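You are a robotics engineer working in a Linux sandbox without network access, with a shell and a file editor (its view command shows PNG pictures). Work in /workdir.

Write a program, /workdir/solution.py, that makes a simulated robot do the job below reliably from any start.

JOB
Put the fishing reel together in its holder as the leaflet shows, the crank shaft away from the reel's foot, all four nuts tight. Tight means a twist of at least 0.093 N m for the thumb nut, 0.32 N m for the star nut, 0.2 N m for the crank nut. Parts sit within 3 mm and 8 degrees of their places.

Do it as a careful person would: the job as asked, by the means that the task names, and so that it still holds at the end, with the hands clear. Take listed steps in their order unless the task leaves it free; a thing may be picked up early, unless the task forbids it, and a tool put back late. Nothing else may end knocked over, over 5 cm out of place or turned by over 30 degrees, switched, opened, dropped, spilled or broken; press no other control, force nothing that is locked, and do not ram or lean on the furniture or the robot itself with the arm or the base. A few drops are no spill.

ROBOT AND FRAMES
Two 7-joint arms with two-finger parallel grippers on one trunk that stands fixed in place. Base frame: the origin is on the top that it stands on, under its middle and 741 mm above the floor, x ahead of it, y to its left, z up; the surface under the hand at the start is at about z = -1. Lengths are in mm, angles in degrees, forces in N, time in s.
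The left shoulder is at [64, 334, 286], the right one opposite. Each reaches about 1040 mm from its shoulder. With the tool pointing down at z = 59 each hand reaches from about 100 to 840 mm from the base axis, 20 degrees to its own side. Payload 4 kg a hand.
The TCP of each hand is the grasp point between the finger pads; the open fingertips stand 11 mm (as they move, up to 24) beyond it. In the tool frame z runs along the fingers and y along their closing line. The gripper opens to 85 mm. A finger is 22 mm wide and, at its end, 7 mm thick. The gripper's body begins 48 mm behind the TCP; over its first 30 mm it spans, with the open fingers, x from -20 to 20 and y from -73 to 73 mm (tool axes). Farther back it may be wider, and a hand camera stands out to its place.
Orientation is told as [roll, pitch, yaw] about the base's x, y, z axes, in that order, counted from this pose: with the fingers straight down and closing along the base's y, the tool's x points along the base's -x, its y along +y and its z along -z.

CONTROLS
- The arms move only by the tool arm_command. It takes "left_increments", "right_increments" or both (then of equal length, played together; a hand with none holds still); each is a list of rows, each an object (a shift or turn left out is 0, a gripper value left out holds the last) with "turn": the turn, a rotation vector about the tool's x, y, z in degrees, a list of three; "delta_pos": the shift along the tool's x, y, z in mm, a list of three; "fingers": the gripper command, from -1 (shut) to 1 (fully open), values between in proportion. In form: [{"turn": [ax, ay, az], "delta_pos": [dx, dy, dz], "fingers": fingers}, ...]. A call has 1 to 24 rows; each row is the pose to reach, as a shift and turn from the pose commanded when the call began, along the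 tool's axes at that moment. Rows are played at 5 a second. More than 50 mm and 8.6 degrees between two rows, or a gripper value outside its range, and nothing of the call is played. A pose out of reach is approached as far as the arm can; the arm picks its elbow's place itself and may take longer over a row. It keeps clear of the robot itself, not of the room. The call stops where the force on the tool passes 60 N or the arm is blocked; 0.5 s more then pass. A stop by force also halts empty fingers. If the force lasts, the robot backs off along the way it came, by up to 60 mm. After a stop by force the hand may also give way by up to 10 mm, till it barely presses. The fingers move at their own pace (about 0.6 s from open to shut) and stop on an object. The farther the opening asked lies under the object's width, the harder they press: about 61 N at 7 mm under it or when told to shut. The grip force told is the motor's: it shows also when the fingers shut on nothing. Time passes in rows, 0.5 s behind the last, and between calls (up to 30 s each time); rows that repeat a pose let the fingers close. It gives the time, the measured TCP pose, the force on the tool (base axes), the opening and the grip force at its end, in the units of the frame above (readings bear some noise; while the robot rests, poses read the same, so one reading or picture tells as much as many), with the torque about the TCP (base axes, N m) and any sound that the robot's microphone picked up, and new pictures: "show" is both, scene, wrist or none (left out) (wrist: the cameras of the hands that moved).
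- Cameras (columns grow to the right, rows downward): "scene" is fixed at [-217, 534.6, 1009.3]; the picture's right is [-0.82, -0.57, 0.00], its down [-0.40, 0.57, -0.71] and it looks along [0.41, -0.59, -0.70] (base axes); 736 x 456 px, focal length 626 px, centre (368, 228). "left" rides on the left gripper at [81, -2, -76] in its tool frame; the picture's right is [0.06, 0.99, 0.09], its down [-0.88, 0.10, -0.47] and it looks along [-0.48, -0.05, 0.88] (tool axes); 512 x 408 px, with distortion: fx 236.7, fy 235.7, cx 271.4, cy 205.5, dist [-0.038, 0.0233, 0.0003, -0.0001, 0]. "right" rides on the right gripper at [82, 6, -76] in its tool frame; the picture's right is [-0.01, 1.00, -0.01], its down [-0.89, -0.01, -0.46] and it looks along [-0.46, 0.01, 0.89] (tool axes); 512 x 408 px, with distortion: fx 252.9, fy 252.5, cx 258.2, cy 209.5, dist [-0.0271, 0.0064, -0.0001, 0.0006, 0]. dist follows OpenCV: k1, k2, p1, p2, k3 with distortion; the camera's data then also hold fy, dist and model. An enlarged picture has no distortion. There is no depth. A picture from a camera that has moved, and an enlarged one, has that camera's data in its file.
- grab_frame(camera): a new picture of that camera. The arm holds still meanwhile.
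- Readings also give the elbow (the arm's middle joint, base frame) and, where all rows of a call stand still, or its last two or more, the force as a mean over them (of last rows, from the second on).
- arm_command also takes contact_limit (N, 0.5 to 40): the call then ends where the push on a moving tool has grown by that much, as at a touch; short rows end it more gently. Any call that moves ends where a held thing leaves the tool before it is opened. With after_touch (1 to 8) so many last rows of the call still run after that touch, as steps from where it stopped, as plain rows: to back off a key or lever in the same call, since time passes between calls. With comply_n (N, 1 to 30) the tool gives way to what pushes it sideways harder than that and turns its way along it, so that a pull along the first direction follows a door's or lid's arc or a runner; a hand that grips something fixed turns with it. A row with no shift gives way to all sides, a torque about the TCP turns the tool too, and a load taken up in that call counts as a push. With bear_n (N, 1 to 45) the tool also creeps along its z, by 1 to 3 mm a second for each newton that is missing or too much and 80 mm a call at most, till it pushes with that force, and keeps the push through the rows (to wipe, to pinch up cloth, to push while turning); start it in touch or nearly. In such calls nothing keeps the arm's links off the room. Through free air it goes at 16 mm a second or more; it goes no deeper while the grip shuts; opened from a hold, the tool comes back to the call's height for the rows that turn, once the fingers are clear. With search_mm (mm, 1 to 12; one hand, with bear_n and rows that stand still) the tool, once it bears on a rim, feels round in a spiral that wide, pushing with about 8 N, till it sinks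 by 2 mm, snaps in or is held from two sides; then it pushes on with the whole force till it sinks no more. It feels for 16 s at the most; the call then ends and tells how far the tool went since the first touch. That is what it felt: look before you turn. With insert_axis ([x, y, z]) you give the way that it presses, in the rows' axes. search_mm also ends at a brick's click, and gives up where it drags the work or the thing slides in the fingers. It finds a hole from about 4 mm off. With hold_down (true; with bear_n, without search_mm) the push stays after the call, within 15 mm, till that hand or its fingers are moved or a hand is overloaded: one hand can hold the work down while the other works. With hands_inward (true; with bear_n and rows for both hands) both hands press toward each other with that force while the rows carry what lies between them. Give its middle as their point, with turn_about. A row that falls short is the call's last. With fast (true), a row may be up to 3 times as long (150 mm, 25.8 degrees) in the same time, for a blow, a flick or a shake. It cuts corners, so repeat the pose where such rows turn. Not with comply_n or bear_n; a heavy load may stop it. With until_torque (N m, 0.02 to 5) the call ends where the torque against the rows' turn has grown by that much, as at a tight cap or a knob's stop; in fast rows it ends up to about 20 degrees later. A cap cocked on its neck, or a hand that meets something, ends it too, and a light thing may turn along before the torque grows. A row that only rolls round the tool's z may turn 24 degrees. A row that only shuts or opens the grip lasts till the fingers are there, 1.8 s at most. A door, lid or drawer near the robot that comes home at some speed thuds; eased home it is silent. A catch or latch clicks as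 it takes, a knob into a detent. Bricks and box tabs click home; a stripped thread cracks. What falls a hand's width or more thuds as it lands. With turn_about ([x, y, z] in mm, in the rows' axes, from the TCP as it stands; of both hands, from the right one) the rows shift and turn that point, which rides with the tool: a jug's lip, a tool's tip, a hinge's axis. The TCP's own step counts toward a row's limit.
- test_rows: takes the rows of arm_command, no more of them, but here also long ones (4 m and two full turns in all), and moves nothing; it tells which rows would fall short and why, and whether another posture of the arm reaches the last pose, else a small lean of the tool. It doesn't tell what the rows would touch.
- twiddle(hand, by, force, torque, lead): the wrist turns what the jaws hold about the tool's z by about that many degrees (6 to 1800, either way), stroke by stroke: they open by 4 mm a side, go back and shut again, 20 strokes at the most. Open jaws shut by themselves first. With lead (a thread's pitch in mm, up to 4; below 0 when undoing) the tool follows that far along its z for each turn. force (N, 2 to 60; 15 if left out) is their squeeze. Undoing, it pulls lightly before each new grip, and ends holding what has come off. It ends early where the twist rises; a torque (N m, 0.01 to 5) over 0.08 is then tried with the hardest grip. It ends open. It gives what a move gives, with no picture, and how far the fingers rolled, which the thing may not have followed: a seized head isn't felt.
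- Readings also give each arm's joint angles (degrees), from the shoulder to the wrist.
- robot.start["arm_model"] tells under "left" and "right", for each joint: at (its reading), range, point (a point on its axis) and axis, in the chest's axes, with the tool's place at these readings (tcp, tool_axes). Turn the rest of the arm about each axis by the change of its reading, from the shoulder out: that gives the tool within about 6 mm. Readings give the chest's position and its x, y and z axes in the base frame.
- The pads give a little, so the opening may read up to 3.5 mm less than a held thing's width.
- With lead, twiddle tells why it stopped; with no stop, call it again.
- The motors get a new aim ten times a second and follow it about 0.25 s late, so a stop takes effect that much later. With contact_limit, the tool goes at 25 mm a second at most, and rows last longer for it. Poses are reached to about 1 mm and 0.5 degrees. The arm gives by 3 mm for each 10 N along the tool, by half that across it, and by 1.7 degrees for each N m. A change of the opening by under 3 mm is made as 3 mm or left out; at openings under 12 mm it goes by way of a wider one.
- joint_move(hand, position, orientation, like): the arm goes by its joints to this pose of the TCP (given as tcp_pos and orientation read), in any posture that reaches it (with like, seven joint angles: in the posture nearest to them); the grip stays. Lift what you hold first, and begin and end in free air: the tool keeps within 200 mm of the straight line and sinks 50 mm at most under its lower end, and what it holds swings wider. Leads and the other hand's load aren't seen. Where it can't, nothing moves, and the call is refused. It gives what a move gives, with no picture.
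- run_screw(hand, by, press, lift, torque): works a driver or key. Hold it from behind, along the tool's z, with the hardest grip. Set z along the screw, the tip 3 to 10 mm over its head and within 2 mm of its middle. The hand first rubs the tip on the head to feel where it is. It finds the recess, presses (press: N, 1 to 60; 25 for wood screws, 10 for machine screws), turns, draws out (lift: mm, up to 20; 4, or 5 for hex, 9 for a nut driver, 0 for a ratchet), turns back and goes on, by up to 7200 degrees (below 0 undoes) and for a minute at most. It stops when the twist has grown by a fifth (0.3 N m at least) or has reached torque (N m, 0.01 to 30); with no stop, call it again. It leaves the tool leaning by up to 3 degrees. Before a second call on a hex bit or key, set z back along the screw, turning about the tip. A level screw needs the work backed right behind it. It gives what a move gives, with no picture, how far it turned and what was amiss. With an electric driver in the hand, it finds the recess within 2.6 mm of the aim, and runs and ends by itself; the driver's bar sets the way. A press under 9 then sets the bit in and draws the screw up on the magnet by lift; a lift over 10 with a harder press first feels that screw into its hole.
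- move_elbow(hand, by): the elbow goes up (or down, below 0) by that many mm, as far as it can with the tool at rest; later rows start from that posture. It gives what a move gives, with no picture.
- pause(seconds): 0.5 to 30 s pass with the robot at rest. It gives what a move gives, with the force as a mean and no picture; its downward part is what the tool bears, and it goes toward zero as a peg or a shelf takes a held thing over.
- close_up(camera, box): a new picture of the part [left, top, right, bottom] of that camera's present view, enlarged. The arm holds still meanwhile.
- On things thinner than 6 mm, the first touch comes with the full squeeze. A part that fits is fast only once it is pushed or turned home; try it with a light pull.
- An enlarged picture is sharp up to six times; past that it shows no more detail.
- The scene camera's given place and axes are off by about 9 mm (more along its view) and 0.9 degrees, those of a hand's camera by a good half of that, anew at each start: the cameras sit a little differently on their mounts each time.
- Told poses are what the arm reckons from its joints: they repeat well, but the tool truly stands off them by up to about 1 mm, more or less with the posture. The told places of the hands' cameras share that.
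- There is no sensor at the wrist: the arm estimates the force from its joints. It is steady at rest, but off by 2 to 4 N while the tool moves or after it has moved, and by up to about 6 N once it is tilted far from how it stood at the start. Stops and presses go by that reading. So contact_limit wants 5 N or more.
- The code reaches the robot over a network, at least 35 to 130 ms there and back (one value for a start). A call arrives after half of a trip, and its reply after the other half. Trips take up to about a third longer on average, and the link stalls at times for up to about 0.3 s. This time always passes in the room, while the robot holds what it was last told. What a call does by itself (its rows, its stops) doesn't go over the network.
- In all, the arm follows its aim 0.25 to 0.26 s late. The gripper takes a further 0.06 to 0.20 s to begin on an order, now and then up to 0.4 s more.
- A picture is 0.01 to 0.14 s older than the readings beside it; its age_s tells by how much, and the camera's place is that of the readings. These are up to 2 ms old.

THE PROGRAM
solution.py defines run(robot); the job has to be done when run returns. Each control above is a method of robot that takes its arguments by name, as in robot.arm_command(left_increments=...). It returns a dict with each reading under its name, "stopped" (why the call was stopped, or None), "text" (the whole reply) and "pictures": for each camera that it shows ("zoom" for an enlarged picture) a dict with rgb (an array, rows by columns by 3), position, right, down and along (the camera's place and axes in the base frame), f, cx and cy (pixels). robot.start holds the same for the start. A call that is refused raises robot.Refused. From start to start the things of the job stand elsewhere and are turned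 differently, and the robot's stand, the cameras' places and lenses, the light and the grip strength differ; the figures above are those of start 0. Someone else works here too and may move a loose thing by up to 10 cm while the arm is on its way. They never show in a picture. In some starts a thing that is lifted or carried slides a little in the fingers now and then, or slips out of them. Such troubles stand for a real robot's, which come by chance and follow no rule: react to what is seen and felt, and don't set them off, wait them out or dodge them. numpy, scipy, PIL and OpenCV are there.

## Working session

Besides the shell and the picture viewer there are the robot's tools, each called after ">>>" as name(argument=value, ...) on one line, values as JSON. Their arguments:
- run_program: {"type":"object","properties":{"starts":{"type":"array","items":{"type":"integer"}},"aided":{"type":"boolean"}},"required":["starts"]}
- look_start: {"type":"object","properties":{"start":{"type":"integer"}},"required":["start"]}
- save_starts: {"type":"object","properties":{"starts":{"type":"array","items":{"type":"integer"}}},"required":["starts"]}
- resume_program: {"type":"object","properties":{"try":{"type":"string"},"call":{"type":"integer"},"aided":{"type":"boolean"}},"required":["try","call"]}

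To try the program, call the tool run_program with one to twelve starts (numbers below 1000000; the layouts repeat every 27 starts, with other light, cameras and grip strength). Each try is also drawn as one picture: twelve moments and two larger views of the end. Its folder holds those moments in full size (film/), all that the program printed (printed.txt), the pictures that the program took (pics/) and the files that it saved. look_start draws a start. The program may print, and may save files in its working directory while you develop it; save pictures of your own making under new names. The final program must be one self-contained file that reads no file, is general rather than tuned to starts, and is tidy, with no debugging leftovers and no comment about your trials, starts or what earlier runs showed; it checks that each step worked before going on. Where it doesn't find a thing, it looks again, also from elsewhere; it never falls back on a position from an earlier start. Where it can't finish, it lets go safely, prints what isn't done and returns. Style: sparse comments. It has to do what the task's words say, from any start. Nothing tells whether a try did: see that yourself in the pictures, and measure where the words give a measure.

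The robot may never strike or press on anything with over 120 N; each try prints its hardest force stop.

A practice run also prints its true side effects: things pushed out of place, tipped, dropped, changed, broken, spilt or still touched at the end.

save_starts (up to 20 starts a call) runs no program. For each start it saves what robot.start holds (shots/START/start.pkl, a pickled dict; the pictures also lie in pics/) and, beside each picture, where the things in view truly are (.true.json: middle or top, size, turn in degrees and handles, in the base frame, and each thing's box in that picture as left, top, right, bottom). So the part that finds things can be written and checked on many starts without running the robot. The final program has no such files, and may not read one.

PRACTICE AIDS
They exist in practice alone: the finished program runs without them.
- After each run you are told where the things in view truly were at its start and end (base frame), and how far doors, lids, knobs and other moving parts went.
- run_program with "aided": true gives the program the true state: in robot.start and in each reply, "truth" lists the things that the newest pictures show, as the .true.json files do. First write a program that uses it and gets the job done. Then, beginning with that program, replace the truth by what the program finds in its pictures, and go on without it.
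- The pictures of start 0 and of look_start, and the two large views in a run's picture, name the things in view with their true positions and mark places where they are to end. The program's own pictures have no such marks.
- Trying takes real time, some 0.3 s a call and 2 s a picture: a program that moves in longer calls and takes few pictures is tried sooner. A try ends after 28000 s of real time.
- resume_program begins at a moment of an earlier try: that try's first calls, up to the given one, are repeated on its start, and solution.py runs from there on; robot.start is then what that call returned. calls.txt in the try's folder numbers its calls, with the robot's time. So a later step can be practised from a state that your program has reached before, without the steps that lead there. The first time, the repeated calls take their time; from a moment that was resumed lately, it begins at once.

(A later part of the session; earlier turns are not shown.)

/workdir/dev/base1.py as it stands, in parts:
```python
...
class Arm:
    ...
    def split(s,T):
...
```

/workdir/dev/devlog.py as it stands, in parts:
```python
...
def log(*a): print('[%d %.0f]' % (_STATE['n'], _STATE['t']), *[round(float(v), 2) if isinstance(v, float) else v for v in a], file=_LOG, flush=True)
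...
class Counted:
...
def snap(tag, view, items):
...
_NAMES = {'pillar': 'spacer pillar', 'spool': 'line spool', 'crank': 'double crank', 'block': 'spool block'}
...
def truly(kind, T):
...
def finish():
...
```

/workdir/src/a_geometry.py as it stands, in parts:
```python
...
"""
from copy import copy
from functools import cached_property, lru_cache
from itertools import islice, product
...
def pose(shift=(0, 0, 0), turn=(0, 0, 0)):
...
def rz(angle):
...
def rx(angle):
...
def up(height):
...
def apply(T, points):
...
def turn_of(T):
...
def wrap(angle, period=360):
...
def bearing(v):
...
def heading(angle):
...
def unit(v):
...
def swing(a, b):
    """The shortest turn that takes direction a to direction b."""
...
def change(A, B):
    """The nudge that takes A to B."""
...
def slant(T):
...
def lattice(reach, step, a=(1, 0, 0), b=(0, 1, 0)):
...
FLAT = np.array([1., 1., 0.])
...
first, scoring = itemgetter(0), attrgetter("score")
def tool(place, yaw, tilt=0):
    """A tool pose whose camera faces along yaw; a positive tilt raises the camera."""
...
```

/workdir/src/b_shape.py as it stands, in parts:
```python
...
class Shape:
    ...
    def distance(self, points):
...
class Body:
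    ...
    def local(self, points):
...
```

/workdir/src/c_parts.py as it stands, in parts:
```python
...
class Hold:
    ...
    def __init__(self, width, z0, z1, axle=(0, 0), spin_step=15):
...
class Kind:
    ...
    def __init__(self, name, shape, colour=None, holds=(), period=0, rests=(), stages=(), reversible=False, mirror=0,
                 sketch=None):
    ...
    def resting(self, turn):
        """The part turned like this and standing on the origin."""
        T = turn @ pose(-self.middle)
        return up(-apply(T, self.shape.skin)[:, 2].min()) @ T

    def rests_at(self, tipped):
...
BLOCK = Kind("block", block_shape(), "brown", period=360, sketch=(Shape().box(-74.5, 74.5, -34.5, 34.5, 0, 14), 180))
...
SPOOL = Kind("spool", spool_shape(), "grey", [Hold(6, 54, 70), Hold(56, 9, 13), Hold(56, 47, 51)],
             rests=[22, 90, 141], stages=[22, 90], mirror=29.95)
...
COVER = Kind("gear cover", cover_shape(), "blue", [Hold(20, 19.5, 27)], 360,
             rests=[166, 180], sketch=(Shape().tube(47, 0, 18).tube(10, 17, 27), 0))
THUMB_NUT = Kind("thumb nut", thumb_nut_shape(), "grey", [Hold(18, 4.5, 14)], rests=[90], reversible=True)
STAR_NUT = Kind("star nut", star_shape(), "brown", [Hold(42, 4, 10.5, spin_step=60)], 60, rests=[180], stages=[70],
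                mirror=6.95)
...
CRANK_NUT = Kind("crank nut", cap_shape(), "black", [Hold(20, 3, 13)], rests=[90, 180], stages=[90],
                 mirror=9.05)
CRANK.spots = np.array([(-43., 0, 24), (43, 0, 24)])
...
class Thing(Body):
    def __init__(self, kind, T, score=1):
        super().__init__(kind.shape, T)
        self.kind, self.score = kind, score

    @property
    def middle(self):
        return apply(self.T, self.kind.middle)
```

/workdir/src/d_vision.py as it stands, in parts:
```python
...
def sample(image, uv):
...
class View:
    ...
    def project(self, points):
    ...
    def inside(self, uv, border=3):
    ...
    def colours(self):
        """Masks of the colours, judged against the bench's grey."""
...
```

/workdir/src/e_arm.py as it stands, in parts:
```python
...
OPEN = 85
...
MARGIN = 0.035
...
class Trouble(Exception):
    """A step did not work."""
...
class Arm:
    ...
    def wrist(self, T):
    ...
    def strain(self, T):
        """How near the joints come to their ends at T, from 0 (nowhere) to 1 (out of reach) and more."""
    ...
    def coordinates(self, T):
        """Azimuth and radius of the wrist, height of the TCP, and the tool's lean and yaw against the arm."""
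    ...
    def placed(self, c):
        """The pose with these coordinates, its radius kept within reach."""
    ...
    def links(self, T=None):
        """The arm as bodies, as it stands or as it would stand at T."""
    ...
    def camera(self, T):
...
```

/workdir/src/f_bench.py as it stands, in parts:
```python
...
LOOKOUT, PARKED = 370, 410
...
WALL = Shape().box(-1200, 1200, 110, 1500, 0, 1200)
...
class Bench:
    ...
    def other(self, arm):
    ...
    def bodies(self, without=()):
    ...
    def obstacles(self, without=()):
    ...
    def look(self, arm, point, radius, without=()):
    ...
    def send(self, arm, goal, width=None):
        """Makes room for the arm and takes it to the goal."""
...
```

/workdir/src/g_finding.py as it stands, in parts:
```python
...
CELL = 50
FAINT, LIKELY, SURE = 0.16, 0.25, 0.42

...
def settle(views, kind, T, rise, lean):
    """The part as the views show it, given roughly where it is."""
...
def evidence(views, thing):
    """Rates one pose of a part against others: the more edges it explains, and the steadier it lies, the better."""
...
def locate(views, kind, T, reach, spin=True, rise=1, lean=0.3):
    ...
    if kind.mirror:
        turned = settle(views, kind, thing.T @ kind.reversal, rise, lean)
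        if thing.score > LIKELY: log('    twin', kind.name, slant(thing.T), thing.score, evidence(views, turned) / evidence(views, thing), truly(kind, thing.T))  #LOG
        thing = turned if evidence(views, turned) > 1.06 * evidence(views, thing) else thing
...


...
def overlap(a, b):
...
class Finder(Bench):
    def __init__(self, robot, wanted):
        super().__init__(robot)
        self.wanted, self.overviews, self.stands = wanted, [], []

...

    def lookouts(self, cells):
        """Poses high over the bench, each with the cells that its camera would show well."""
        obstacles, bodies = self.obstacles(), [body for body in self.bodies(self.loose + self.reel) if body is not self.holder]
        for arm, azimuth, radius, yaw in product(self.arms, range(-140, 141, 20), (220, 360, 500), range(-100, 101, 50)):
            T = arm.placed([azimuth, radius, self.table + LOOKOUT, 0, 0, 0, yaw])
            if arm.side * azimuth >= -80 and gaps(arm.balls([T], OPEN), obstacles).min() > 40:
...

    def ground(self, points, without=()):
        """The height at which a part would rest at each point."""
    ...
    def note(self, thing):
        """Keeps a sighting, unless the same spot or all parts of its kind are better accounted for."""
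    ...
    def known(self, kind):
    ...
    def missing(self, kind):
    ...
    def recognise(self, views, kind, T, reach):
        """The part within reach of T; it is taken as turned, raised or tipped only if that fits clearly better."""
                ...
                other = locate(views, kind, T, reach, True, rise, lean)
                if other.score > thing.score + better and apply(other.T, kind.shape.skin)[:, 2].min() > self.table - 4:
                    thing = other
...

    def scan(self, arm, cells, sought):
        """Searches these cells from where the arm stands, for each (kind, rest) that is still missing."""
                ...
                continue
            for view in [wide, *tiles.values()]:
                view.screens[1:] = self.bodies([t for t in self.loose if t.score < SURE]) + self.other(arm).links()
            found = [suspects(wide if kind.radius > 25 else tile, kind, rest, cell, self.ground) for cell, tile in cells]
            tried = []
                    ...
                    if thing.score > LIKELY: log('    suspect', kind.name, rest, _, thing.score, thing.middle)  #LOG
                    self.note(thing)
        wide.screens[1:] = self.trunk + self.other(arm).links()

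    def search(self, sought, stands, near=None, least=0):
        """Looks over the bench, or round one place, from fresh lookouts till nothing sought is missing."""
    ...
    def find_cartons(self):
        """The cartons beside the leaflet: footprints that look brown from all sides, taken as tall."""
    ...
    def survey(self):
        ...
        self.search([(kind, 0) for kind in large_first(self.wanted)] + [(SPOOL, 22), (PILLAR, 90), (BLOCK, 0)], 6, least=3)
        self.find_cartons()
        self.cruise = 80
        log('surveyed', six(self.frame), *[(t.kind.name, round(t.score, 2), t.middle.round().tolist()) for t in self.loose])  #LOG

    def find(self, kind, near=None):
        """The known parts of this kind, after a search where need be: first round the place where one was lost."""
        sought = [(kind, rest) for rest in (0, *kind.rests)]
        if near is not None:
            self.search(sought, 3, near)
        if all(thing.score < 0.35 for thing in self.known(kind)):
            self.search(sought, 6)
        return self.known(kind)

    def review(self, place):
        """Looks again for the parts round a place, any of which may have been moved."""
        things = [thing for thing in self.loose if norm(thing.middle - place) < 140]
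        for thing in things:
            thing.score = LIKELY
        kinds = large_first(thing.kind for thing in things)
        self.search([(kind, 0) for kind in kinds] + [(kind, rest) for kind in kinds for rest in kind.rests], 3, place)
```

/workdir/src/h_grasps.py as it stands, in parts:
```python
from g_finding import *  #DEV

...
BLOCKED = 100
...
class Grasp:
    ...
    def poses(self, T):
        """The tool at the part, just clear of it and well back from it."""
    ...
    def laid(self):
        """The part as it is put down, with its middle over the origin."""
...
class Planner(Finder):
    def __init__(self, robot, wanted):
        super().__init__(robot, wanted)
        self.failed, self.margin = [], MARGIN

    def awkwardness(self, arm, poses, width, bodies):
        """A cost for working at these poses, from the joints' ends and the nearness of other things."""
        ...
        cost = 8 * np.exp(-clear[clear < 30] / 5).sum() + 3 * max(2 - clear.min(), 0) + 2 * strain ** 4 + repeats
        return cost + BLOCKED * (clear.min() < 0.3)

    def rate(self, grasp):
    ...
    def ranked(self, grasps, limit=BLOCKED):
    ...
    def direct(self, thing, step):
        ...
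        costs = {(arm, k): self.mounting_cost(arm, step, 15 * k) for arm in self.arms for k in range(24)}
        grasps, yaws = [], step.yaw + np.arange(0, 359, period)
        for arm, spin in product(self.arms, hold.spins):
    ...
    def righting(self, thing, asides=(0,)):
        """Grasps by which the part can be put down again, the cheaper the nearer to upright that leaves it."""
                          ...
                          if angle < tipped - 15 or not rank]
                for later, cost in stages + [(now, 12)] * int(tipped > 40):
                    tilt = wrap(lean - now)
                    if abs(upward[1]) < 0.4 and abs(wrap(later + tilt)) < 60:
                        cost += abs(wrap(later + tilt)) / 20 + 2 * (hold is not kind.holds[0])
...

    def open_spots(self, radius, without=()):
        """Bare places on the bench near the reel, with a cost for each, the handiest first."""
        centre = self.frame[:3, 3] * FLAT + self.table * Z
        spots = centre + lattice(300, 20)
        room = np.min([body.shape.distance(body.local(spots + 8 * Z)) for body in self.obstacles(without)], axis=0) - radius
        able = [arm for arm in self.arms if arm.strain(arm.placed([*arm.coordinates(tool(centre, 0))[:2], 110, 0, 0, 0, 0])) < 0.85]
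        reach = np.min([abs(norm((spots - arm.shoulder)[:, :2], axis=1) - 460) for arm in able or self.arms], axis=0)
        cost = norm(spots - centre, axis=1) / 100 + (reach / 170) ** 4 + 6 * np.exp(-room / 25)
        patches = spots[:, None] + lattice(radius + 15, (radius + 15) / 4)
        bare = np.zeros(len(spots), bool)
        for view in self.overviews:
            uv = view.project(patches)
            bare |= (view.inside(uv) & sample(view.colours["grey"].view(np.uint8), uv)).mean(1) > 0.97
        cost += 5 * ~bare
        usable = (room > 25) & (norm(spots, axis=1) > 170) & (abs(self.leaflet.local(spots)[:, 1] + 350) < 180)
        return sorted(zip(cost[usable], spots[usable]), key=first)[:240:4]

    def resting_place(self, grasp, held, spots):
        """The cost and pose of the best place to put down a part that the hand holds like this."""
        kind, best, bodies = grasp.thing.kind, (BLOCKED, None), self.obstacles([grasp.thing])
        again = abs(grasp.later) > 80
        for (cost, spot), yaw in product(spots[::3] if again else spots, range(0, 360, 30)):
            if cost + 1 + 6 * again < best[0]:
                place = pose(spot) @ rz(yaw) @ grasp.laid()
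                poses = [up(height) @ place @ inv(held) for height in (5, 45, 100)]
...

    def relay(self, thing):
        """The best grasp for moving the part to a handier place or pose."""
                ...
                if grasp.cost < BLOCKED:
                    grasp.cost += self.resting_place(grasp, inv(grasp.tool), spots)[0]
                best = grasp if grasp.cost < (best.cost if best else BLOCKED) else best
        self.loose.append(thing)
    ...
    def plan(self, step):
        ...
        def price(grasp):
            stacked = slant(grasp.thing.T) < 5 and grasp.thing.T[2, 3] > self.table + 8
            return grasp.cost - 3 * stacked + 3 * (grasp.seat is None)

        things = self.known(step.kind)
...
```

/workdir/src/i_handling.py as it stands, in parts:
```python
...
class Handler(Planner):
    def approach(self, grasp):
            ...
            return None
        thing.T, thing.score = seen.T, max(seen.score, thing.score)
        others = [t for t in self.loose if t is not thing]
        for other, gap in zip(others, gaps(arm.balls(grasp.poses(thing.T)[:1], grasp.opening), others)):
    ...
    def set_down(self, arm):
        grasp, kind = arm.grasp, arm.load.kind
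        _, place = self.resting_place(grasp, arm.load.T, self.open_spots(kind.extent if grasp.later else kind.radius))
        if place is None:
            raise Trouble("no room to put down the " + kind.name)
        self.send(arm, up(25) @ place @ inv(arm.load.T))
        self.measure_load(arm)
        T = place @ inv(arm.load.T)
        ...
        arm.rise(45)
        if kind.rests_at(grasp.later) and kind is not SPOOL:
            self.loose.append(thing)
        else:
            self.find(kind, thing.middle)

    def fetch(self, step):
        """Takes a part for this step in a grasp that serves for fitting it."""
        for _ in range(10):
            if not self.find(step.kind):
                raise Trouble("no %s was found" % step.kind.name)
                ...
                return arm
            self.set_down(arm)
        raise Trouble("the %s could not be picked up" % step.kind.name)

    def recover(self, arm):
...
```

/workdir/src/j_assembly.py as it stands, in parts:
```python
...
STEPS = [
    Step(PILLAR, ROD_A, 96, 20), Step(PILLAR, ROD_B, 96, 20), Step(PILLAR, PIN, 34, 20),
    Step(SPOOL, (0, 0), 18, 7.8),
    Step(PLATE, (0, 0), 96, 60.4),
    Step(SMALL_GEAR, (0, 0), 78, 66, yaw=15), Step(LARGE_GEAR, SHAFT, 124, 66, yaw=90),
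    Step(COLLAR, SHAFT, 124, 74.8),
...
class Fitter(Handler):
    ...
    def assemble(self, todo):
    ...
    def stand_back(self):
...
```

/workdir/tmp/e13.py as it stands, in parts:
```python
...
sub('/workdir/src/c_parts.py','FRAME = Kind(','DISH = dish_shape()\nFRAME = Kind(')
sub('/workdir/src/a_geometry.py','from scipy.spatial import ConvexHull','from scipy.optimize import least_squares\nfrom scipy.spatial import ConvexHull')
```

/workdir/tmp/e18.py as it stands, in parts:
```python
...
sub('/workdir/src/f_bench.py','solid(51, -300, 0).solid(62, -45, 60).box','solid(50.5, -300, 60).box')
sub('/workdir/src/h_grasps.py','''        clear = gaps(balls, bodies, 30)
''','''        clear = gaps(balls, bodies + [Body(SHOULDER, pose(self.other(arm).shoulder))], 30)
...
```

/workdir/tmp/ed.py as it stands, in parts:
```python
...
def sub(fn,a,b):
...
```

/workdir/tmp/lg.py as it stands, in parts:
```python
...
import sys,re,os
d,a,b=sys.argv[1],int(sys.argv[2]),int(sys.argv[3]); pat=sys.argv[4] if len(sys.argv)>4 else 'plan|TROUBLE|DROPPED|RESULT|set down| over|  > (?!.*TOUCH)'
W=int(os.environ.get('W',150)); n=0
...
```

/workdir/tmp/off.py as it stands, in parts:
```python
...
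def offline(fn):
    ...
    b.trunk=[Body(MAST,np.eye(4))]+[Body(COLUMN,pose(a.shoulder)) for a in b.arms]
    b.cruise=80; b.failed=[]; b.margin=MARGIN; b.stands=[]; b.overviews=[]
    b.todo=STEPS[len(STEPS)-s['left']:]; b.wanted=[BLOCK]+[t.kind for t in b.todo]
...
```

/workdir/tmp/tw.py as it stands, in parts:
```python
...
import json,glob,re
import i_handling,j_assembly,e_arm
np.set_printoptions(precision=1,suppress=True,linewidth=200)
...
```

```bash
cd /workdir/tmp && python3 - <<'E'
from ed import *
sub('c_parts','mirror=9.05','mirror=7')
sub('c_parts','''    def middle(self):
        return apply(self.T, self.kind.middle)
''','''    def middle(self):
        return apply(self.T, self.kind.middle)
''')
sub('c_parts','''        return up(-apply(T, self.shape.skin)[:, 2].min()) @ T
''','''        return up(-self.bottom(T)) @ T

    def bottom(self, T):
        return apply(T, self.shape.skin)[:, 2].min()
''')
sub('c_parts','''    def __init__(self, kind, T, score=1):
        super().__init__(kind.shape, T)
        self.kind, self.score = kind, score
''','''    def __init__(self, kind, T, score=1):
        super().__init__(kind.shape, T)
        self.kind, self.score, self.certain = kind, score, False
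''')
sub('g_finding','''        turned = settle(views, kind, thing.T @ kind.reversal, rise, lean)
''','''        sunk = (kind.bottom(thing.T) - kind.bottom(thing.T @ kind.reversal)) * (rise < 4)
        turned = settle(views, kind, pose(sunk * toward / toward[2]) @ thing.T @ kind.reversal, rise, lean)
''')
sub('g_finding','apply(other.T, kind.shape.skin)[:, 2].min() > self.table - 4','kind.bottom(other.T) > self.table - 4')
sub('g_finding','''    def lookouts(self, cells):
''','''    def lookouts(self, cells, height=LOOKOUT):
''')
sub('g_finding','self.table + LOOKOUT, 0, 0, 0, yaw])','self.table + height, 0, 0, 0, yaw])')
sub('g_finding','''    def scan(self, arm''','''    def identify(self, views, kind, place):
        """The part near this place, in whichever way it lies."""
        spot = pose(place * FLAT + self.ground(place[None])[0] * Z)
        things = [self.recognise(views, kind, spot @ kind.resting(rx(rest)), 14) for rest in (0, *kind.rests)]
        log('   poses', *[np.array([slant(t.T), t.score, evidence(views, t)]) for t in things])  #LOG
        return max(things, key=lambda thing: evidence(views, thing))

    def study(self, thing):
        """Looks at a part from three sides, to learn how it lies and whether it is that part at all."""
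        def merit(lookout):
            arm, T, shown = lookout
            ray = arm.camera(T)[:3, 3] - place
            apart = min([norm(unit(ray) - unit(view.eye - place)) for view in views] + [0.7])
            return 5 * shown[0] + 2 * apart - norm(ray) / 600 - norm(change(arm.aim, T)) / 900

        self.loose.remove(thing)
        kind, place, views = thing.kind, thing.middle, []
        lookouts = [lookout for height in (230, LOOKOUT) for lookout in self.lookouts(place[None], height)]
        for _ in range(6):
            if len(views) < 3:
                arm, T, _ = lookouts.pop(np.argmax([merit(lookout) for lookout in lookouts]))
                with suppress(Trouble):
                    self.send(arm, T, OPEN)
                    views.append(self.look(arm, place, kind.extent + 20, [t for t in self.loose if t.score < SURE]))
        seen = self.identify(views, kind, place) if views else thing
        seen.certain = True
        log('  studied', kind.name, slant(thing.T), thing.score, '->', slant(seen.T), seen.score, seen.middle, truly(kind, seen.T)); [snap('study%d' % i + kind.name, v, [(seen.shape, seen.T)]) for i, v in enumerate(views)]  #LOG
        self.note(seen)
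        if seen.score < FAIR:
            self.decoys.append(thing)

    def scan(self, arm''')
sub('g_finding','FAINT, LIKELY, SURE = 0.16, 0.25, 0.42','FAINT, LIKELY, FAIR, SURE = 0.16, 0.25, 0.35, 0.42')
sub('g_finding','self.wanted, self.overviews, self.stands = wanted, [], []','self.wanted, self.overviews, self.stands, self.decoys = wanted, [], [], []')
sub('a_geometry','from copy import copy\n','from contextlib import suppress\nfrom copy import copy\n')
sub('off.py','b.stands=[];','b.stands=[]; b.decoys=[];')
E
cat > t56.py <<'E'
from t54 import *
builtins.log=lambda *a: print(*a) if 'poses' in a[0] else None
ims=[]
for s,ns in (('10',(1121,1129,1132)),('10',(1137,1140,1148)),('15',(1381,1410,1438)),('34',(807,810,840)),('25',(1209,1230,1251))):
    hs=[h for h in hovers('025_start'+s) if h['n'] in ns]; vs=[shot(h) for h in hs]; h=hs[0]; b=h['run'].at(ns[0]); t0=time.time()
    t=b.identify(vs,h['kind'],h['middle']); print(s,h['true'][2],round(slant(t.T)),t.middle-h['true'][1],round(time.time()-t0,1))
E
python3 t56.py; cd ..; N=14 python3 tmp/lg.py 025_start15 1060 1200 'plan|DROPPED'
```

```text
   poses [0.07 0.32 2.05] [89.93  0.5   3.5 ] [0.4  0.32 2.02]
10 90.0 90 [ 0.03 -2.27  0.42] 1.8
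   poses [0.03 0.32 2.04] [89.81  0.48  3.49] [0.09 0.34 2.18]
10 90.0 90 [-0.05 -2.16  0.16] 1.8
   poses [0.73 0.48 3.18] [89.97  0.29  2.  ] [0.46 0.48 3.14]
15 0 1 [ 0.52  0.29 -0.15] 1.9
   poses [46.77  0.44  2.51] [89.96  0.23  1.71] [16.9   0.3   1.65]
34 53 47 [-0.11  0.53  1.17] 2.3
   poses [0.16 0.31 2.07] [89.51  0.58  3.82] [0.16 0.31 2.02]
25 90.0 90 [-1.77 -2.19 -1.34] 1.6
[1076 1421] DROPPED drag collar [([234, -714, 7], 0)] [277 -532 -2.66] 
[1100 1448] plan right drag collar [234 -714 7.05] slant 109 spin 79 tilt 76 later -30 open 40 cost 14 relay 
[1114 1470] plan right drag collar [230 -717 8.68] slant 109 spin 93 tilt -109 later 109 open 29 cost 28 relay 
[1118 1484] plan right drag collar [237 -717 9.08] slant 142 spin 132 tilt -142 later 109 open 40 cost 26 relay 
[1123 1507] plan right drag collar [230 -713 5.67] slant 142 spin 105 tilt -142 later 109 open 40 cost 27 relay 
[1126 1527] plan right drag collar [230 -714 4.75] slant 142 spin 79 tilt -142 later 109 open 40 cost 27 relay 
[1129 1545] plan right drag collar [239 -717 10] slant 142 spin 132 tilt -142 later 109 open 40 cost 27 relay 
[1134 1565] plan right drag collar [234 -717 9.2] slant 142 spin -32 tilt 109 later -109 open 40 cost 26 relay 
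[1141 1588] plan right drag collar [243 -705 9.98] slant 142 spin 132 tilt 109 later -109 open 40 cost 26 relay 
[1160 1622] plan right drag collar [234 -713 7.31] slant 0.04 spin 120 tilt -0.04 later 0 open 29 cost 3.71 relay 
[1185 1664] plan right drag collar [437 -392 6.84] slant 0 spin 195 tilt 0 later 0 open 29 cost 4.21 relay 
```

```bash
cd /workdir/tmp && cat > t56.py <<'E'
from t54 import *
builtins.log=lambda *a: print(*a) if 'poses' in a[0] else None
ims=[]
hs=[h for h in hovers('025_start15') if 1100<h['n']<1170]; h=hs[0]; b=h['run'].at(1100)
for g in (hs[:3],hs[3:6]):
    vs=[shot(h) for h in g]
    t=b.identify(vs,h['kind'],h['middle']); print(h['true'][2],round(slant(t.T)),t.middle-h['true'][1])
    ims+=[tile(v,[t],str(v.n),220) for v in vs]
sheet(ims,6)
E
python3 t56.py
```

```text
   poses [0.17 0.57 5.18] [109.08   0.2    1.63] [179.78   0.2    1.59]
0 0 [-0.34  0.05  0.02]
   poses [0.25 0.54 4.87] [138.74   0.36   2.52] [179.56   0.28   2.22]
0 0 [-0.26 -0.14  0.31]
```

View /workdir/tmp/o.png

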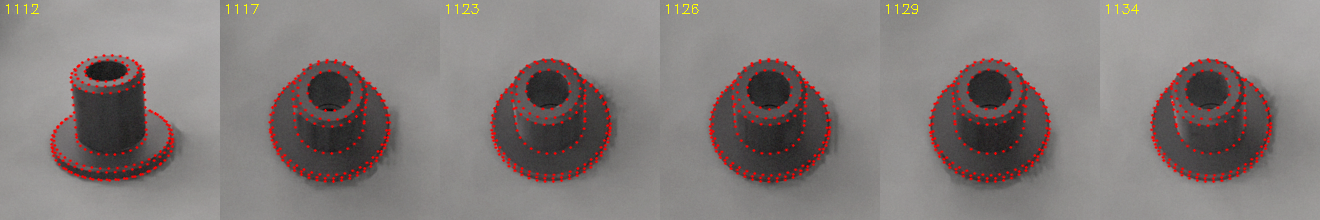

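```bash
cd /workdir/tmp && python3 - <<'E'
from ed import *
between('g_finding','    def find(self','    def review(','''    def find(self, kind, near=None):
        """The known parts of this kind, after a search where need be: first round the place where one was lost."""
        self.decoys = []
        for place, stands in [(near, 3), (near, 2)] * (near is not None) + [(None, 6), (None, 6), (None, 0)]:
            for thing in self.known(kind):
                if not thing.certain and thing in self.loose:
                    self.study(thing)
            if self.missing(kind) <= 0 or place is None and any(thing.score > FAIR for thing in self.known(kind)):
                break
            self.search([(kind, rest) for rest in (0, *kind.rests)], stands, place)
        self.decoys = []
        return self.known(kind)

''')
sub('g_finding','''        self.decoys = []
        for place,''','''        for place,''')
sub('g_finding','''        if seen.score < FAIR:
            self.decoys''','''        if seen.score < SURE:
            self.decoys''')
sub('g_finding','''            thing.score = LIKELY
''','''            thing.score, thing.certain = LIKELY, False
''')
sub('g_finding','''            for view in [wide, *tiles.values()]:
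                view.screens[1:] = self.bodies([t for t in self.loose if t.score < SURE]) + self.other(arm).links()
''','''            screens = self.bodies([t for t in self.loose if t.score < SURE]) + self.other(arm).links() + self.decoys
            for view in [wide, *tiles.values()]:
                view.screens[1:] = screens
''')
sub('g_finding','''                    self.note(thing)
        wide''','''                    if not any(overlap(decoy, thing) for decoy in self.decoys):
                        self.note(thing)
        wide''')
sub('g_finding','''        self.find_cartons()
''','''        for thing in self.loose:
            thing.certain = thing.score > SURE and slant(thing.T) < 5
        self.find_cartons()
''')
sub('i_handling','''        thing.T, thing.score = seen.T, max(seen.score, thing.score)
''','''        if slant(inv(thing.T) @ seen.T) > 15:
            self.failed.append((arm, grasp.poses(thing.T)[0]))
            thing.T, thing.certain = seen.T, False
            return None
        thing.T, thing.score = seen.T, max(seen.score, thing.score)
''')
sub('i_handling','''        if kind.rests_at(grasp.later) and kind is not SPOOL:
            self.loose.append(thing)
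        else:
            self.find(kind, thing.middle)
''','''        if grasp.later or kind is SPOOL:
            self.find(kind, thing.middle)
        else:
            thing.certain = True
            self.loose.append(thing)
''')
E
cat > mp.py <<'E'
from tw import *
def draw(b,pts=(),fn='o.png',k=.55):
    W=int(1700*k); H=int(1000*k); im=np.full((H,W,3),255,'u1'); P=lambda p:(np.c_[850-np.atleast_2d(p)[:,1],850-np.atleast_2d(p)[:,0]]*k).astype(np.int32)
    for o in b.obstacles():
        if o.shape is not WALL: cv2.polylines(im,[cv2.convexHull(P(apply(o.T,o.shape.skin)))],True,(0,0,0),1)
    for a in b.arms:
        for r in (300,690): cv2.circle(im,tuple(P(a.shoulder)[0].tolist()),int(r*k),(0,160,0),1)
    for y in (-170,-530,-700): cv2.polylines(im,[P(apply(b.leaflet.T,[(-1000,y,0),(1000,y,0)]))],False,(255,0,0),1)
    for p in pts: cv2.circle(im,tuple(P(p)[0].tolist()),2,(0,0,255),-1)
    cv2.imwrite(fn,im); return im
if __name__=='__main__':
    b=offline('../runs/025_start7/state_1013.pkl'); t=b.known(COVER)[0]
    draw(b,[s for c,s in b.open_spots(47,[t])])
E
python3 mp.py
```

```text
(no output)
```

View /workdir/tmp/o.png

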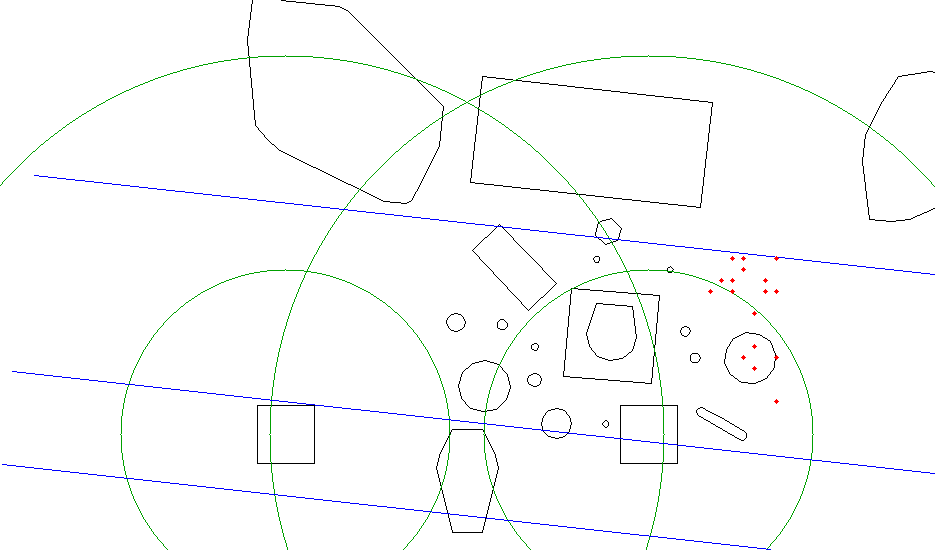

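```bash
cd /workdir/tmp && python3 - <<'E'
from ed import *
between('h_grasps','    def open_spots(','    def resting_place(','''    def open_spots(self, radius, without=()):
        """Bare places on the bench near the reel, with a cost for each, the handiest first."""
        centre = self.frame[:3, 3] * FLAT + self.table * Z
        spots = centre + lattice(480, 20)
        spots = spots[(norm(spots, axis=1) > 170) & (abs(self.leaflet.local(spots)[:, :2] + (0, 350)) < (520, 180)).all(1)]
        room = np.min([body.shape.distance(body.local(spots + 8 * Z)) for body in self.obstacles(without)], axis=0) - radius
        able = [arm for arm in self.arms if arm.strain(arm.placed([*arm.coordinates(tool(centre, 0))[:2], 110, 0, 0, 0, 0])) < 0.85]
        reach = np.min([abs(norm((spots - arm.shoulder)[:, :2], axis=1) - 480) for arm in able or self.arms], axis=0)
        cost = norm(spots - centre, axis=1) / 100 + np.minimum(reach / 160, 1.5) ** 8 + 6 * np.exp(-room / 25)
        patches = spots[:, None] + lattice(radius + 15, (radius + 15) / 4)
        bare = np.zeros(len(spots), bool)
        for view in self.overviews:
            uv = view.project(patches)
            bare |= (view.inside(uv) & sample(view.colours["grey"].view(np.uint8), uv)).mean(1) > 0.97
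        chosen = []
        for cost, spot in sorted(zip((cost + 5 * ~bare)[room > 20], spots[room > 20]), key=first):
            if all(norm(spot - other) > 35 for _, other in chosen):
                chosen.append((cost, spot))
        return chosen[:90]

''')
sub('h_grasps','''        for (cost, spot), yaw in product(spots[::3] if again else spots, range(0, 360, 30)):
''','''        for (cost, spot), yaw in product(spots[::3] if again else spots, range(0, 360, 30)):
            cost += 8 * (abs(abs(grasp.later) - slant(grasp.thing.T)) < 5 and norm(spot - grasp.thing.middle) < 70)
''')
sub('h_grasps','abs(wrap(later + tilt)) < 60','abs(wrap(later + tilt)) < 67')
E
cat > td.py <<'E'
"""mock of fetching dropped parts: td.py seed n [kind]"""
from tw import *
class M2(Mock):
    def set_down(s,arm):
        s.g=arm.grasp; Mock.set_down(s,arm)
    def release(s,arm,o):
        if arm.load: s.lastT=arm.T@arm.load.T
        Mock.release(s,arm,o)
    def find(s,kind,near=None):
        if near is not None and len(s.known(kind))<1:
            T=s.lastT; a=slant(T); want=22 if kind is SPOOL and a<30 else a if kind.rests_at(a) else 0
            R=pose(turn=unit(swing(Z,T[:3,2])+1e-6)*(want-a))@pose(turn=turn_of(T))
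            s.loose.append(Thing(kind,pose((*near[:2],s.table))@kind.resting(R),.6))
        return s.known(kind)
def case(n,i,rest,seed):
    rng=np.random.default_rng(seed); b=world(n); b.__class__=M2
    for st in STEPS[:i]:
        k=b.known(st.kind)
        if k: b.loose.remove(k[0])
        b.wanted.remove(st.kind); b.reel.append(Thing(st.kind,pose((*st.at,st.home))))
    st=STEPS[i]; k=b.known(st.kind); src=k[0].middle if k else b.frame[:3,3]+250*heading(rng.uniform(0,360))
    for t in k: b.loose.remove(t)
    for _ in range(50):
        t=free_place(b,st.kind,rng,src+(b.frame[:3,3]-src)*rng.uniform(0,1)**2*.7,rest)
        if t and t.kind.bottom(t.T)<b.table+18 and np.ptp(b.ground(apply(t.T,t.shape.skin)))<1: break
    b.loose.append(t); return b,st,t
if __name__=='__main__':
    seed=int(sys.argv[1]); rng=np.random.default_rng(seed)
    for i,st in enumerate(STEPS):
        if i in (0,1,9) or len(sys.argv)>3 and not re.search(sys.argv[3],st.kind.name): continue
        for rest in (0,*st.kind.rests):
            res=[]; t0=time.time()
            for j in range(int(sys.argv[2])):
                n=int(rng.integers(27)); sd=int(rng.integers(1000)); EV.clear()
                if not world(n): continue
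                b,st,t=case(n,i,rest,sd); p=t.middle
                try: b.fetch(st); res.append(str(sum('relay' in e for e in EV)))
                except Trouble as e: res.append('[F%d %d,%d,%d,%d %s]'%(sum('relay' in e for e in EV),n,i,rest,sd,str(e).split()[-1]))
            print(st.kind.name,rest,' '.join(res),round(time.time()-t0),'s',flush=True)
E
(timeout 560 python3 td.py 1 6 'pillar|spool|plate|small|large' > td1.txt 2>&1 &  timeout 560 python3 td.py 1 6 'collar|cover|nut|crank' > td2.txt 2>&1; wait); cat td1.txt td2.txt
```

```text
pillar 0 0 0 1 0 0 10 s
pillar 90 2 1 2 2 2 26 s
spool 0 0 0 0 0 1 s
spool 22 1 0 0 0 0 1 5 s
spool 90 2 2 1 2 1 1 35 s
spool 141 2 3 2 1 2 2 109 s
bridge plate 0 0 0 0 0 1 0 9 s
bridge plate -139 1 2 1 1 1 53 s
small gear 0 0 0 0 1 0 0 17 s
small gear 90 1 1 1 2 1 18 s
large gear 0 0 0 0 0 1 s
large gear 90 1 1 1 1 15 s
drag collar 0 0 1 0 0 0 4 s
drag collar 109 1 1 2 1 1 196 s
```

```bash
cd /workdir/tmp && cat > t57.py <<'E'
from td import *
import cProfile,pstats
a=[int(x) for x in sys.argv[1].split(',')]
b,st,t=case(*a); print(t.middle,b.frame[:3,3]); pr=cProfile.Profile(); t0=time.time()
if len(sys.argv)>2: pr.enable()
try: b.fetch(st)
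except Trouble as e: print(e)
pr.disable()
for e in EV:
    if re.search('plan|TROUBLE',e): print(e[:140])
print(round(time.time()-t0))
if len(sys.argv)>2:
    import io; s=io.StringIO(); pstats.Stats(pr,stream=s).sort_stats('cumtime').print_stats(22); print('\n'.join(re.sub(r'/\S+/','',l)[:110] for l in s.getvalue().split('\n')[6:30]))
E
timeout 500 python3 t57.py 3,7,180,5 p
```

```text
[ 401.7 -157.     5.2] [367.8 -44.6  11.7]
 plan right drag collar [ 401.7 -157.     5.2] slant 180.0 spin 90 tilt 147.0 later -109 open 40 cost 33.0 relay
 plan left drag collar [307.8 115.4   5.4] slant 109.0 spin 90.0 tilt 76.0 later -30 open 40 cost 18.8 relay
 plan left drag collar [ 407.8 -204.6    5.2] slant 0.0 spin 30 tilt 0 later 0 open 29 cost 0.4 
452
        1    0.000    0.000  451.994  451.994 i_handling.py:127(fetch)
        3    0.001    0.000  445.433  148.478 h_grasps.py:223(plan)
        2    0.002    0.001  444.834  222.417 h_grasps.py:189(relay)
       26    0.539    0.021  434.018   16.693 h_grasps.py:171(resting_place)
     1099    0.687    0.001  377.913    0.344 h_grasps.py:94(ranked)
   320475    1.242    0.000  377.185    0.001 h_grasps.py:79(rate)
   354072    3.287    0.000  315.473    0.001 h_grasps.py:65(awkwardness)
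   208611   37.401    0.000  172.811    0.001 b_shape.py:178(gaps)
   244240    7.831    0.000  108.194    0.000 e_arm.py:168(balls)
  1722249   19.671    0.000   87.976    0.000 e_arm.py:91(posture)
 10403540   20.318    0.000   82.831    0.000 a_geometry.py:23(pose)
1865364/802098    0.811    0.000   66.770    0.000 {built-in method builtins.max}
  1063324    6.366    0.000   66.190    0.000 e_arm.py:105(strain)
  2012655   35.308    0.000   64.660    0.000 b_shape.py:76(distance)
     1098    3.111    0.003   64.030    0.058 h_grasps.py:132(righting)
   838096    6.583    0.000   57.712    0.000 h_grasps.py:36(__init__)
  9060832   20.374    0.000   51.765    0.000 _linalg.py:2623(norm)
 11002017   45.235    0.000   45.235    0.000 {method 'reduce' of 'numpy.ufunc' objects}
   658248    4.094    0.000   44.460    0.000 e_arm.py:101(raised_elbow)
 10403540   40.624    0.000   40.624    0.000 {Rodrigues}
  4495927    1.390    0.000   39.451    0.000 a_geometry.py:30(rz)
  2565538    0.842    0.000   23.702    0.000 a_geometry.py:34(ry)
```

```bash
cd /workdir/tmp && python3 - <<'E'
from ed import *
between('h_grasps','    def resting_place(','    def relay(','''    def resting_places(self, grasp, held, spots, count=1):
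        """The best costs and poses at which to put down a part that the hand holds like this."""
        thing, places, bodies = grasp.thing, [], self.obstacles([grasp.thing])
        for (cost, spot), yaw in product(spots, range(0, 360, 30)):
            cost += 8 * (abs(abs(grasp.later) - slant(thing.T)) < 5 and norm(spot - thing.middle) < 70)
            limit = places[-1][0] if len(places) == count else BLOCKED
            if cost + 1 < limit:
                place = pose(spot) @ rz(yaw) @ grasp.laid()
                poses = [up(height) @ place @ inv(held) for height in (5, 45, 100)]
                cost += self.awkwardness(grasp.arm, poses, grasp.hold.width + 20, bodies)
                if cost < limit:
                    places = sorted(places + [(cost, place)], key=first)[:count]
        return places

    def resting_place(self, grasp, held):
        """Where to put the part down; one that will still lie is put where it is easy to right."""
        def in_all(option):
            following = self.ranked([g for g in self.righting(Thing(kind, option[1])) if g.toll < 12])
            return option[0] + (following[0].cost if following else BLOCKED)

        kind, lying = grasp.thing.kind, abs(grasp.later) > 80
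        spots = self.open_spots(kind.extent if grasp.later else kind.radius)
        places = self.resting_places(grasp, held, spots[::3], 90)[::3] if lying else []
        places += self.resting_places(grasp, held, spots)
        if not places:
            raise Trouble("no room to put down the " + kind.name)
        return min(places, key=in_all if lying else first)[1]

''')
sub('h_grasps','''                    grasp.cost += self.resting_place(grasp, inv(grasp.tool), spots)[0]
''','''                    places = self.resting_places(grasp, inv(grasp.tool), spots)
                    grasp.cost += places[0][0] + 8 * (abs(grasp.later) > 80) if places else BLOCKED
''')
sub('i_handling','''        _, place = self.resting_place(grasp, arm.load.T, self.open_spots(kind.extent if grasp.later else kind.radius))
        if place is None:
            raise Trouble("no room to put down the " + kind.name)
''','''        place = self.resting_place(grasp, arm.load.T)
''')
E
(timeout 560 python3 td.py 1 6 'collar|cover|thumb' > td1.txt 2>&1 &  timeout 560 python3 td.py 1 6 'star|crank' > td2.txt 2>&1; wait); cat td1.txt td2.txt
```

```text
drag collar 0 0 1 0 0 0 4 s
drag collar 109 1 1 2 1 1 26 s
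drag collar 180 3 2 2 2 97 s
gear cover 0 0 0 1 0 0 0 7 s
gear cover 166 [F0 20,8,166,961 is] [F0 2,8,166,724 is] [F0 7,8,166,541 is] [F0 24,8,166,276 is] [F0 19,8,166,160 is] [F0 8,8,166,969 is] 3 s
gear cover 180 [F0 11,8,180,516 is] [F0 7,8,180,115 is] [F0 11,8,180,623 is] [F0 12,8,180,776 is] [F0 9,8,180,613 is] [F0 20,8,180,917 is] 5 s
thumb nut 0 0 0 0 1 1 0 19 s
thumb nut 90 1 1 2 [F1 15,10,90,509 arm] 2 26 s
star nut 0 0 0 1 1 0 5 s
star nut 180 [F2 7,11,180,827 arm] 1 2 1 1 27 s
crank 0 0 0 0 0 1 s
crank 100 2 2 2 2 2 2 26 s
crank nut 0 0 0 [F0 7,13,0,541 is] 1 0 1 23 s
crank nut 90 1 2 1 2 2 2 30 s
crank nut 180 2 2 2 2 2 2 50 s
```

```bash
cd /workdir/tmp && sed -i "s/'plan|TROUBLE'/'plan|TROUBLE|tight'/; s/e\[:140\]/re.sub(' +',' ',e)[:170]/" t57.py && for c in 15,10,90,509 7,11,180,827 7,13,0,541; do python3 t57.py $c; done
```

```text
[ 179.2 -328.     6.2] [ 297.1 -332.6   13.3]
no free way for the left arm
 plan left thumb nut [ 179.2 -328. 6.2] slant 90.0 spin -95.7 tilt 64.9 later 0 open 25 cost 37.1 relay
 tight route left 3.5 [-76.3 526.4 50. -6.9 -24.7 0. 151.2] [-116.9 540.9 41.8 57.9 29.4 -0. 116.9]
7
[ 396.4 -223.2   -3.6] [ 239.4 -262.4    6.4]
no free way for the left arm
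 plan left star nut [ 396.4 -223.2 -3.6] slant 180.0 spin 120 tilt -180.0 later -180.0 open 56 cost 28.8 relay
 plan left star nut [ 139.4 -102.4 -3.6] slant 180.0 spin 0 tilt 135.0 later -70 open 56 cost 19.1 relay
 tight route left 2.2 [-49.4 421.6 37.6 -44.2 8.3 0. 79.4] [-118.7 584.6 38.3 57. 31.2 -0. 118.7]
9
[ 166.3 -303.7   15.5] [ 239.4 -262.4    6.4]
the crank nut cannot be gripped where it is
9
```

```bash
cd /workdir/tmp && python3 - <<'E'
from ed import *
sub('h_grasps','''        return cost + BLOCKED * (clear.min() < 0.3)
''','''        behind_mast = arm.side * bearing(arm.wrist(poses[0])) < -100
        return cost + 20 * behind_mast + BLOCKED * (clear.min() < 0.3)
''')
sub('i_handling','''        self.send(arm, up(25) @ place @ inv(arm.load.T))
''','''        self.failed.append((arm, place @ inv(arm.load.T)))
        self.send(arm, up(25) @ place @ inv(arm.load.T))
        self.failed.pop()
''')
E
for c in 15,10,90,509 7,11,180,827; do python3 t57.py $c; done
cat > ../dev/x4.py <<'E'

class Slipper(Fitter):
    done = set()
    def insert(self, arm, step, seat):
        rng = self.rng
        if id(step) not in self.done and rng.uniform() < CHANCE.get(step.kind.name, .3):
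            self.done.add(id(step))
            goal = self.frame @ up(self.reel_top + 14) @ seat @ inv(arm.load.T)
            way = unit((goal - arm.aim)[:3, 3] * FLAT); d = rng.uniform(50, 150) + step.kind.radius / 2
            T = pose(-d * way) @ goal
            if arm.strain(T) < .97:
                self.send(arm, T)
                arm.play([pose(way * k * 15) @ T for k in (1, 2, 3)], step.width + 15)
                self.robot.pause(seconds=1); self.robot.grab_frame(camera=arm.name)
                log('DROPPED', step.kind.name, [(apply(inv(self.frame), t['centre']).round().tolist(), t['tilt']) for t in _STATE['truth'] if t['name'] == _NAMES.get(step.kind.name, step.kind.name)], apply(inv(self.frame), T[:3, 3] + 30 * way))
                raise Trouble('let slip')
        self.done.add(id(step))
        Fitter.insert(self, arm, step, seat)
    def survey(self):
        Fitter.survey(self); self.rng = np.random.default_rng(int(abs(self.frame[0, 3] * 1000)))

def run(robot):
    robot = Counted(robot); todo = list(STEPS); b = Slipper(robot, [BLOCK] + [s.kind for s in STEPS])
    try: b.survey(); b.assemble(todo)
    except Trouble as e: print('Stopped', e, len(todo)); log('STOPPED', e)
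    b.stand_back(); finish()
CHANCE = {'thumb nut': .5}
E
cd ..; python3 build.py dev/x4.py && python3 tmp/lint.py | grep -v "undefined top"; cd tmp; (timeout 500 python3 tw.py 6 7 8 9 > td1.txt 2>&1 &  timeout 500 python3 tw.py 10 12 13 15 > td2.txt 2>&1; wait); cat td1.txt td2.txt | cut -c1-250
```

```text
[ 179.2 -328.     6.2] [ 297.1 -332.6   13.3]
the thumb nut could not be picked up
 plan left thumb nut [ 179.2 -328. 6.2] slant 90.0 spin -95.7 tilt 64.9 later 0 open 25 cost 37.2 relay
 plan left thumb nut [157.1 -72.6 4.3] slant 0.0 spin 15 tilt 0.0 later 0 open 32 cost 8.3 relay
 plan left thumb nut [ 277.1 -152.6 4.3] slant 0.0 spin 135 tilt 0.0 later 0 open 32 cost 8.2 relay
 plan left thumb nut [ 217.1 -112.6 4.3] slant 0.0 spin 240 tilt 0.0 later 0 open 32 cost 8.0 relay
 plan left thumb nut [ 277.1 -152.6 4.3] slant 0.0 spin 0 tilt 0.0 later 0 open 32 cost 8.2 relay
 plan left thumb nut [ 217.1 -112.6 4.3] slant 0.0 spin 105 tilt 0.0 later 0 open 32 cost 8.0 relay
 plan left thumb nut [ 277.1 -152.6 4.3] slant 0.0 spin 225 tilt 0.0 later 0 open 32 cost 8.2 relay
 plan left thumb nut [ 217.1 -112.6 4.3] slant 0.0 spin 330 tilt 0.0 later 0 open 32 cost 8.0 relay
 plan left thumb nut [ 277.1 -152.6 4.3] slant 0.0 spin 90 tilt 0.0 later 0 open 32 cost 8.2 relay
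 plan left thumb nut [ 217.1 -112.6 4.3] slant 0.0 spin 195 tilt 0.0 later 0 open 32 cost 8.0 relay
25
[ 396.4 -223.2   -3.6] [ 239.4 -262.4    6.4]
the star nut could not be picked up
 plan left star nut [ 396.4 -223.2 -3.6] slant 180.0 spin 120 tilt -180.0 later -180.0 open 56 cost 28.8 relay
 plan left star nut [ 139.4 -102.4 -3.6] slant 180.0 spin 120 tilt -180.0 later -180.0 open 56 cost 28.6 relay
 plan left star nut [239.4 -22.4 -3.6] slant 180.0 spin 120 tilt -180.0 later -180.0 open 56 cost 28.6 relay
 plan left star nut [ 139.4 -102.4 -3.6] slant 180.0 spin 120 tilt -180.0 later -180.0 open 56 cost 28.6 relay
 plan left star nut [239.4 -22.4 -3.6] slant 180.0 spin 120 tilt -180.0 later -180.0 open 56 cost 28.6 relay
 plan left star nut [ 139.4 -102.4 -3.6] slant 180.0 spin 120 tilt -180.0 later -180.0 open 56 cost 28.6 relay
 plan left star nut [239.4 -22.4 -3.6] slant 180.0 spin 120 tilt -180.0 later -180.0 open 56 cost 28.6 relay
 plan left star nut [ 139.4 -102.4 -3.6] slant 180.0 spin 120 tilt -180.0 later -180.0 open 56 cost 28.6 relay
 plan left star nut [239.4 -22.4 -3.6] slant 180.0 spin 120 tilt -180.0 later -180.0 open 56 cost 28.6 relay
 plan left star nut [ 139.4 -102.4 -3.6] slant 180.0 spin 120 tilt -180.0 later -180.0 open 56 cost 28.6 relay
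32
2218 lines
attr? 2196 self.done
attr? 2207 self.done
attr? 2197 self.done
unused __getattr__
6 ok 21 s; made up [] relays ['r gear cover t-12.3 l0 c10.7', 'r thumb nut t-12.0 l0 c10.0'] []
7 ok 54 s; made up [] relays ['r pillar t-11.9 l0 c10.1', 'l pillar t-24.9 l0 c14.6', 'l small gear t-19.8 l0 c40.0', 'r drag collar t-12.0 l0 c11.1', 'r gear cover t-12.0 l0 c10.7', 'l thumb nut t12.0 l0 c10.5', 'l thumb nut t12.0 l0 c10.8', 'r cran
8 ok 12 s; made up [] relays ['r pillar t16.8 l0 c16.9', 'l large gear t-12.0 l0 c8.7'] []
9 ok 9 s; made up [] relays ['l large gear t-12.0 l0 c10.9'] []
10 ok 6 s; made up [] relays ['r star nut t-12.0 l0 c9.9'] []
12 ok 15 s; made up [] relays ['l bridge plate t-12.0 l0 c10.1', 'l thumb nut t-33.0 l0 c12.0'] []
13 ok 14 s; made up [] relays ['l drag collar t-22.0 l0 c10.5', 'l crank nut t-18.0 l0 c14.1'] []
15 FAIL the large gear could not be picked up 119 s; made up ['thumb nut'] relays ['r small gear t-22.0 l0 c9.9', 'r large gear t-32.9 l0 c13.3', 'r large gear t0.0 l0 c9.4', 'r large gear t0.0 l0 c9.3', 'r large gear t0.0 l0 c9.4', 'r large gear t0.
```

```bash
cd /workdir/tmp && python3 - <<'E'
from ed import *
sub('h_grasps','''        able = [arm for arm in self.arms if arm.strain(arm.placed([*arm.coordinates(tool(centre, 0))[:2], 110, 0, 0, 0, 0])) < 0.85]
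        reach = np.min([abs(norm((spots - arm.shoulder)[:, :2], axis=1) - 480) for arm in able or self.arms], axis=0)
        cost = norm(spots - centre, axis=1) / 100 + np.minimum(reach / 160, 1.5) ** 8 + 6 * np.exp(-room / 25)
''','''        reach = np.min([abs(norm((spots - arm.shoulder)[:, :2], axis=1) - 500) for arm in self.able], axis=0)
        cost = norm(spots - centre, axis=1) / 100 + np.interp(reach, (100, 160, 175), (0, 1, 15)) + 6 * np.exp(-room / 25)
''')
sub('h_grasps','''        self.failed, self.margin = [], MARGIN
''','''        self.failed, self.margin, self.able, self.moves = [], MARGIN, self.arms, 0
''')
sub('h_grasps','''        grasps, yaws = [], step.yaw''','''        self.able = {arm for (arm, _), cost in costs.items() if cost <= min(costs.values()) + 4}
        grasps, yaws = [], step.yaw''')
sub('h_grasps','[(now, 12)]','[(now, 12 + 8 * self.moves)]')
sub('h_grasps','''            return grasp.cost - 3 * stacked + 3 * (grasp.seat is None)
''','''            return grasp.cost - 3 * stacked + (3 + 4 * self.moves) * (grasp.seat is None)
''')
sub('i_handling','''        for _ in range(10):
''','''        self.moves = 0
        for _ in range(10):
''')
sub('i_handling','''            self.set_down(arm)
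        raise''','''            self.set_down(arm)
            self.moves += 1
        raise''')
sub('c_parts','stages=[70]','stages=[76]')
sub('off.py','b.decoys=[];','b.decoys=[]; b.able=b.arms; b.moves=0;')
E
for c in 15,10,90,509 7,11,180,827; do python3 t57.py $c; done; (timeout 500 python3 tw.py 15 4 18 20 21 > td1.txt 2>&1 &  timeout 500 python3 tw.py 7 22 25 26 14 2 > td2.txt 2>&1; wait); cat td1.txt td2.txt | sed 's/ t[-0-9.]* l0 c/ /g' | cut -c1-250
```

```text
[ 179.2 -328.     6.2] [ 297.1 -332.6   13.3]
 plan left thumb nut [ 179.2 -328. 6.2] slant 90.0 spin -95.7 tilt 64.9 later 0 open 25 cost 40.4 relay
 plan right thumb nut [417.1 147.4 4.3] slant 0.0 spin 330 tilt 0 later 0 open 32 cost 1.4 
 tight route left 0.5 [-53.6 601.7 53.8 38.5 52.2 -0. 143.6] [ 30. 235. 410. 0. 0. -0. -0.]
9
[ 396.4 -223.2   -3.6] [ 239.4 -262.4    6.4]
 plan left star nut [ 396.4 -223.2 -3.6] slant 180.0 spin 120 tilt -180.0 later -180.0 open 56 cost 28.8 relay
 plan left star nut [179.4 -82.4 -3.6] slant 180.0 spin 0 tilt 135.0 later -76 open 56 cost 22.2 relay
 plan left star nut [199.4 -42.4 -3.6] slant 0.0 spin 120 tilt 0 later 0 open 56 cost 0.8 
5
15 FAIL the drag collar could not be picked up 211 s; made up ['thumb nut'] relays ['r small gear 10.2', 'l large gear 13.4', 'l drag collar 8.5', 'l drag collar 8.7', 'l drag collar 8.2', 'l drag collar 8.7', 'l drag collar 8.2', 'l drag collar 8.7'
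4 ok 30 s; made up [] relays ['l pillar t90.0 l-90.0 c33.4', 'r gear cover 10.4', 'l thumb nut 12.3', 'r star nut 10.1', 'r crank nut 13.0'] []
18 ok 16 s; made up ['large gear'] relays ['r large gear 10.3', 'r thumb nut 9.6', 'r crank nut 9.9'] []
20 ok 5 s; made up ['drag collar'] relays [] []
21 ok 7 s; made up [] relays ['l thumb nut 9.6'] []
7 ok 56 s; made up [] relays ['r pillar 10.1', 'l pillar 14.6', 'l small gear 40.0', 'r drag collar 11.1', 'r gear cover 10.7', 'l thumb nut 10.5', 'l thumb nut 10.8', 'r crank 10.3', 'r crank nut 12.3'] ['SCREW gap 3.4 [ 3.4 60.  60.  60. ] [-90. 36
25 ok 6 s; made up ['small gear'] relays [] []
14 ok 26 s; made up [] relays ['r drag collar 31.5', 'l crank nut 12.2'] []
2 ok 20 s; made up [] relays ['r bridge plate 11.5', 'r small gear 10.6'] []
```

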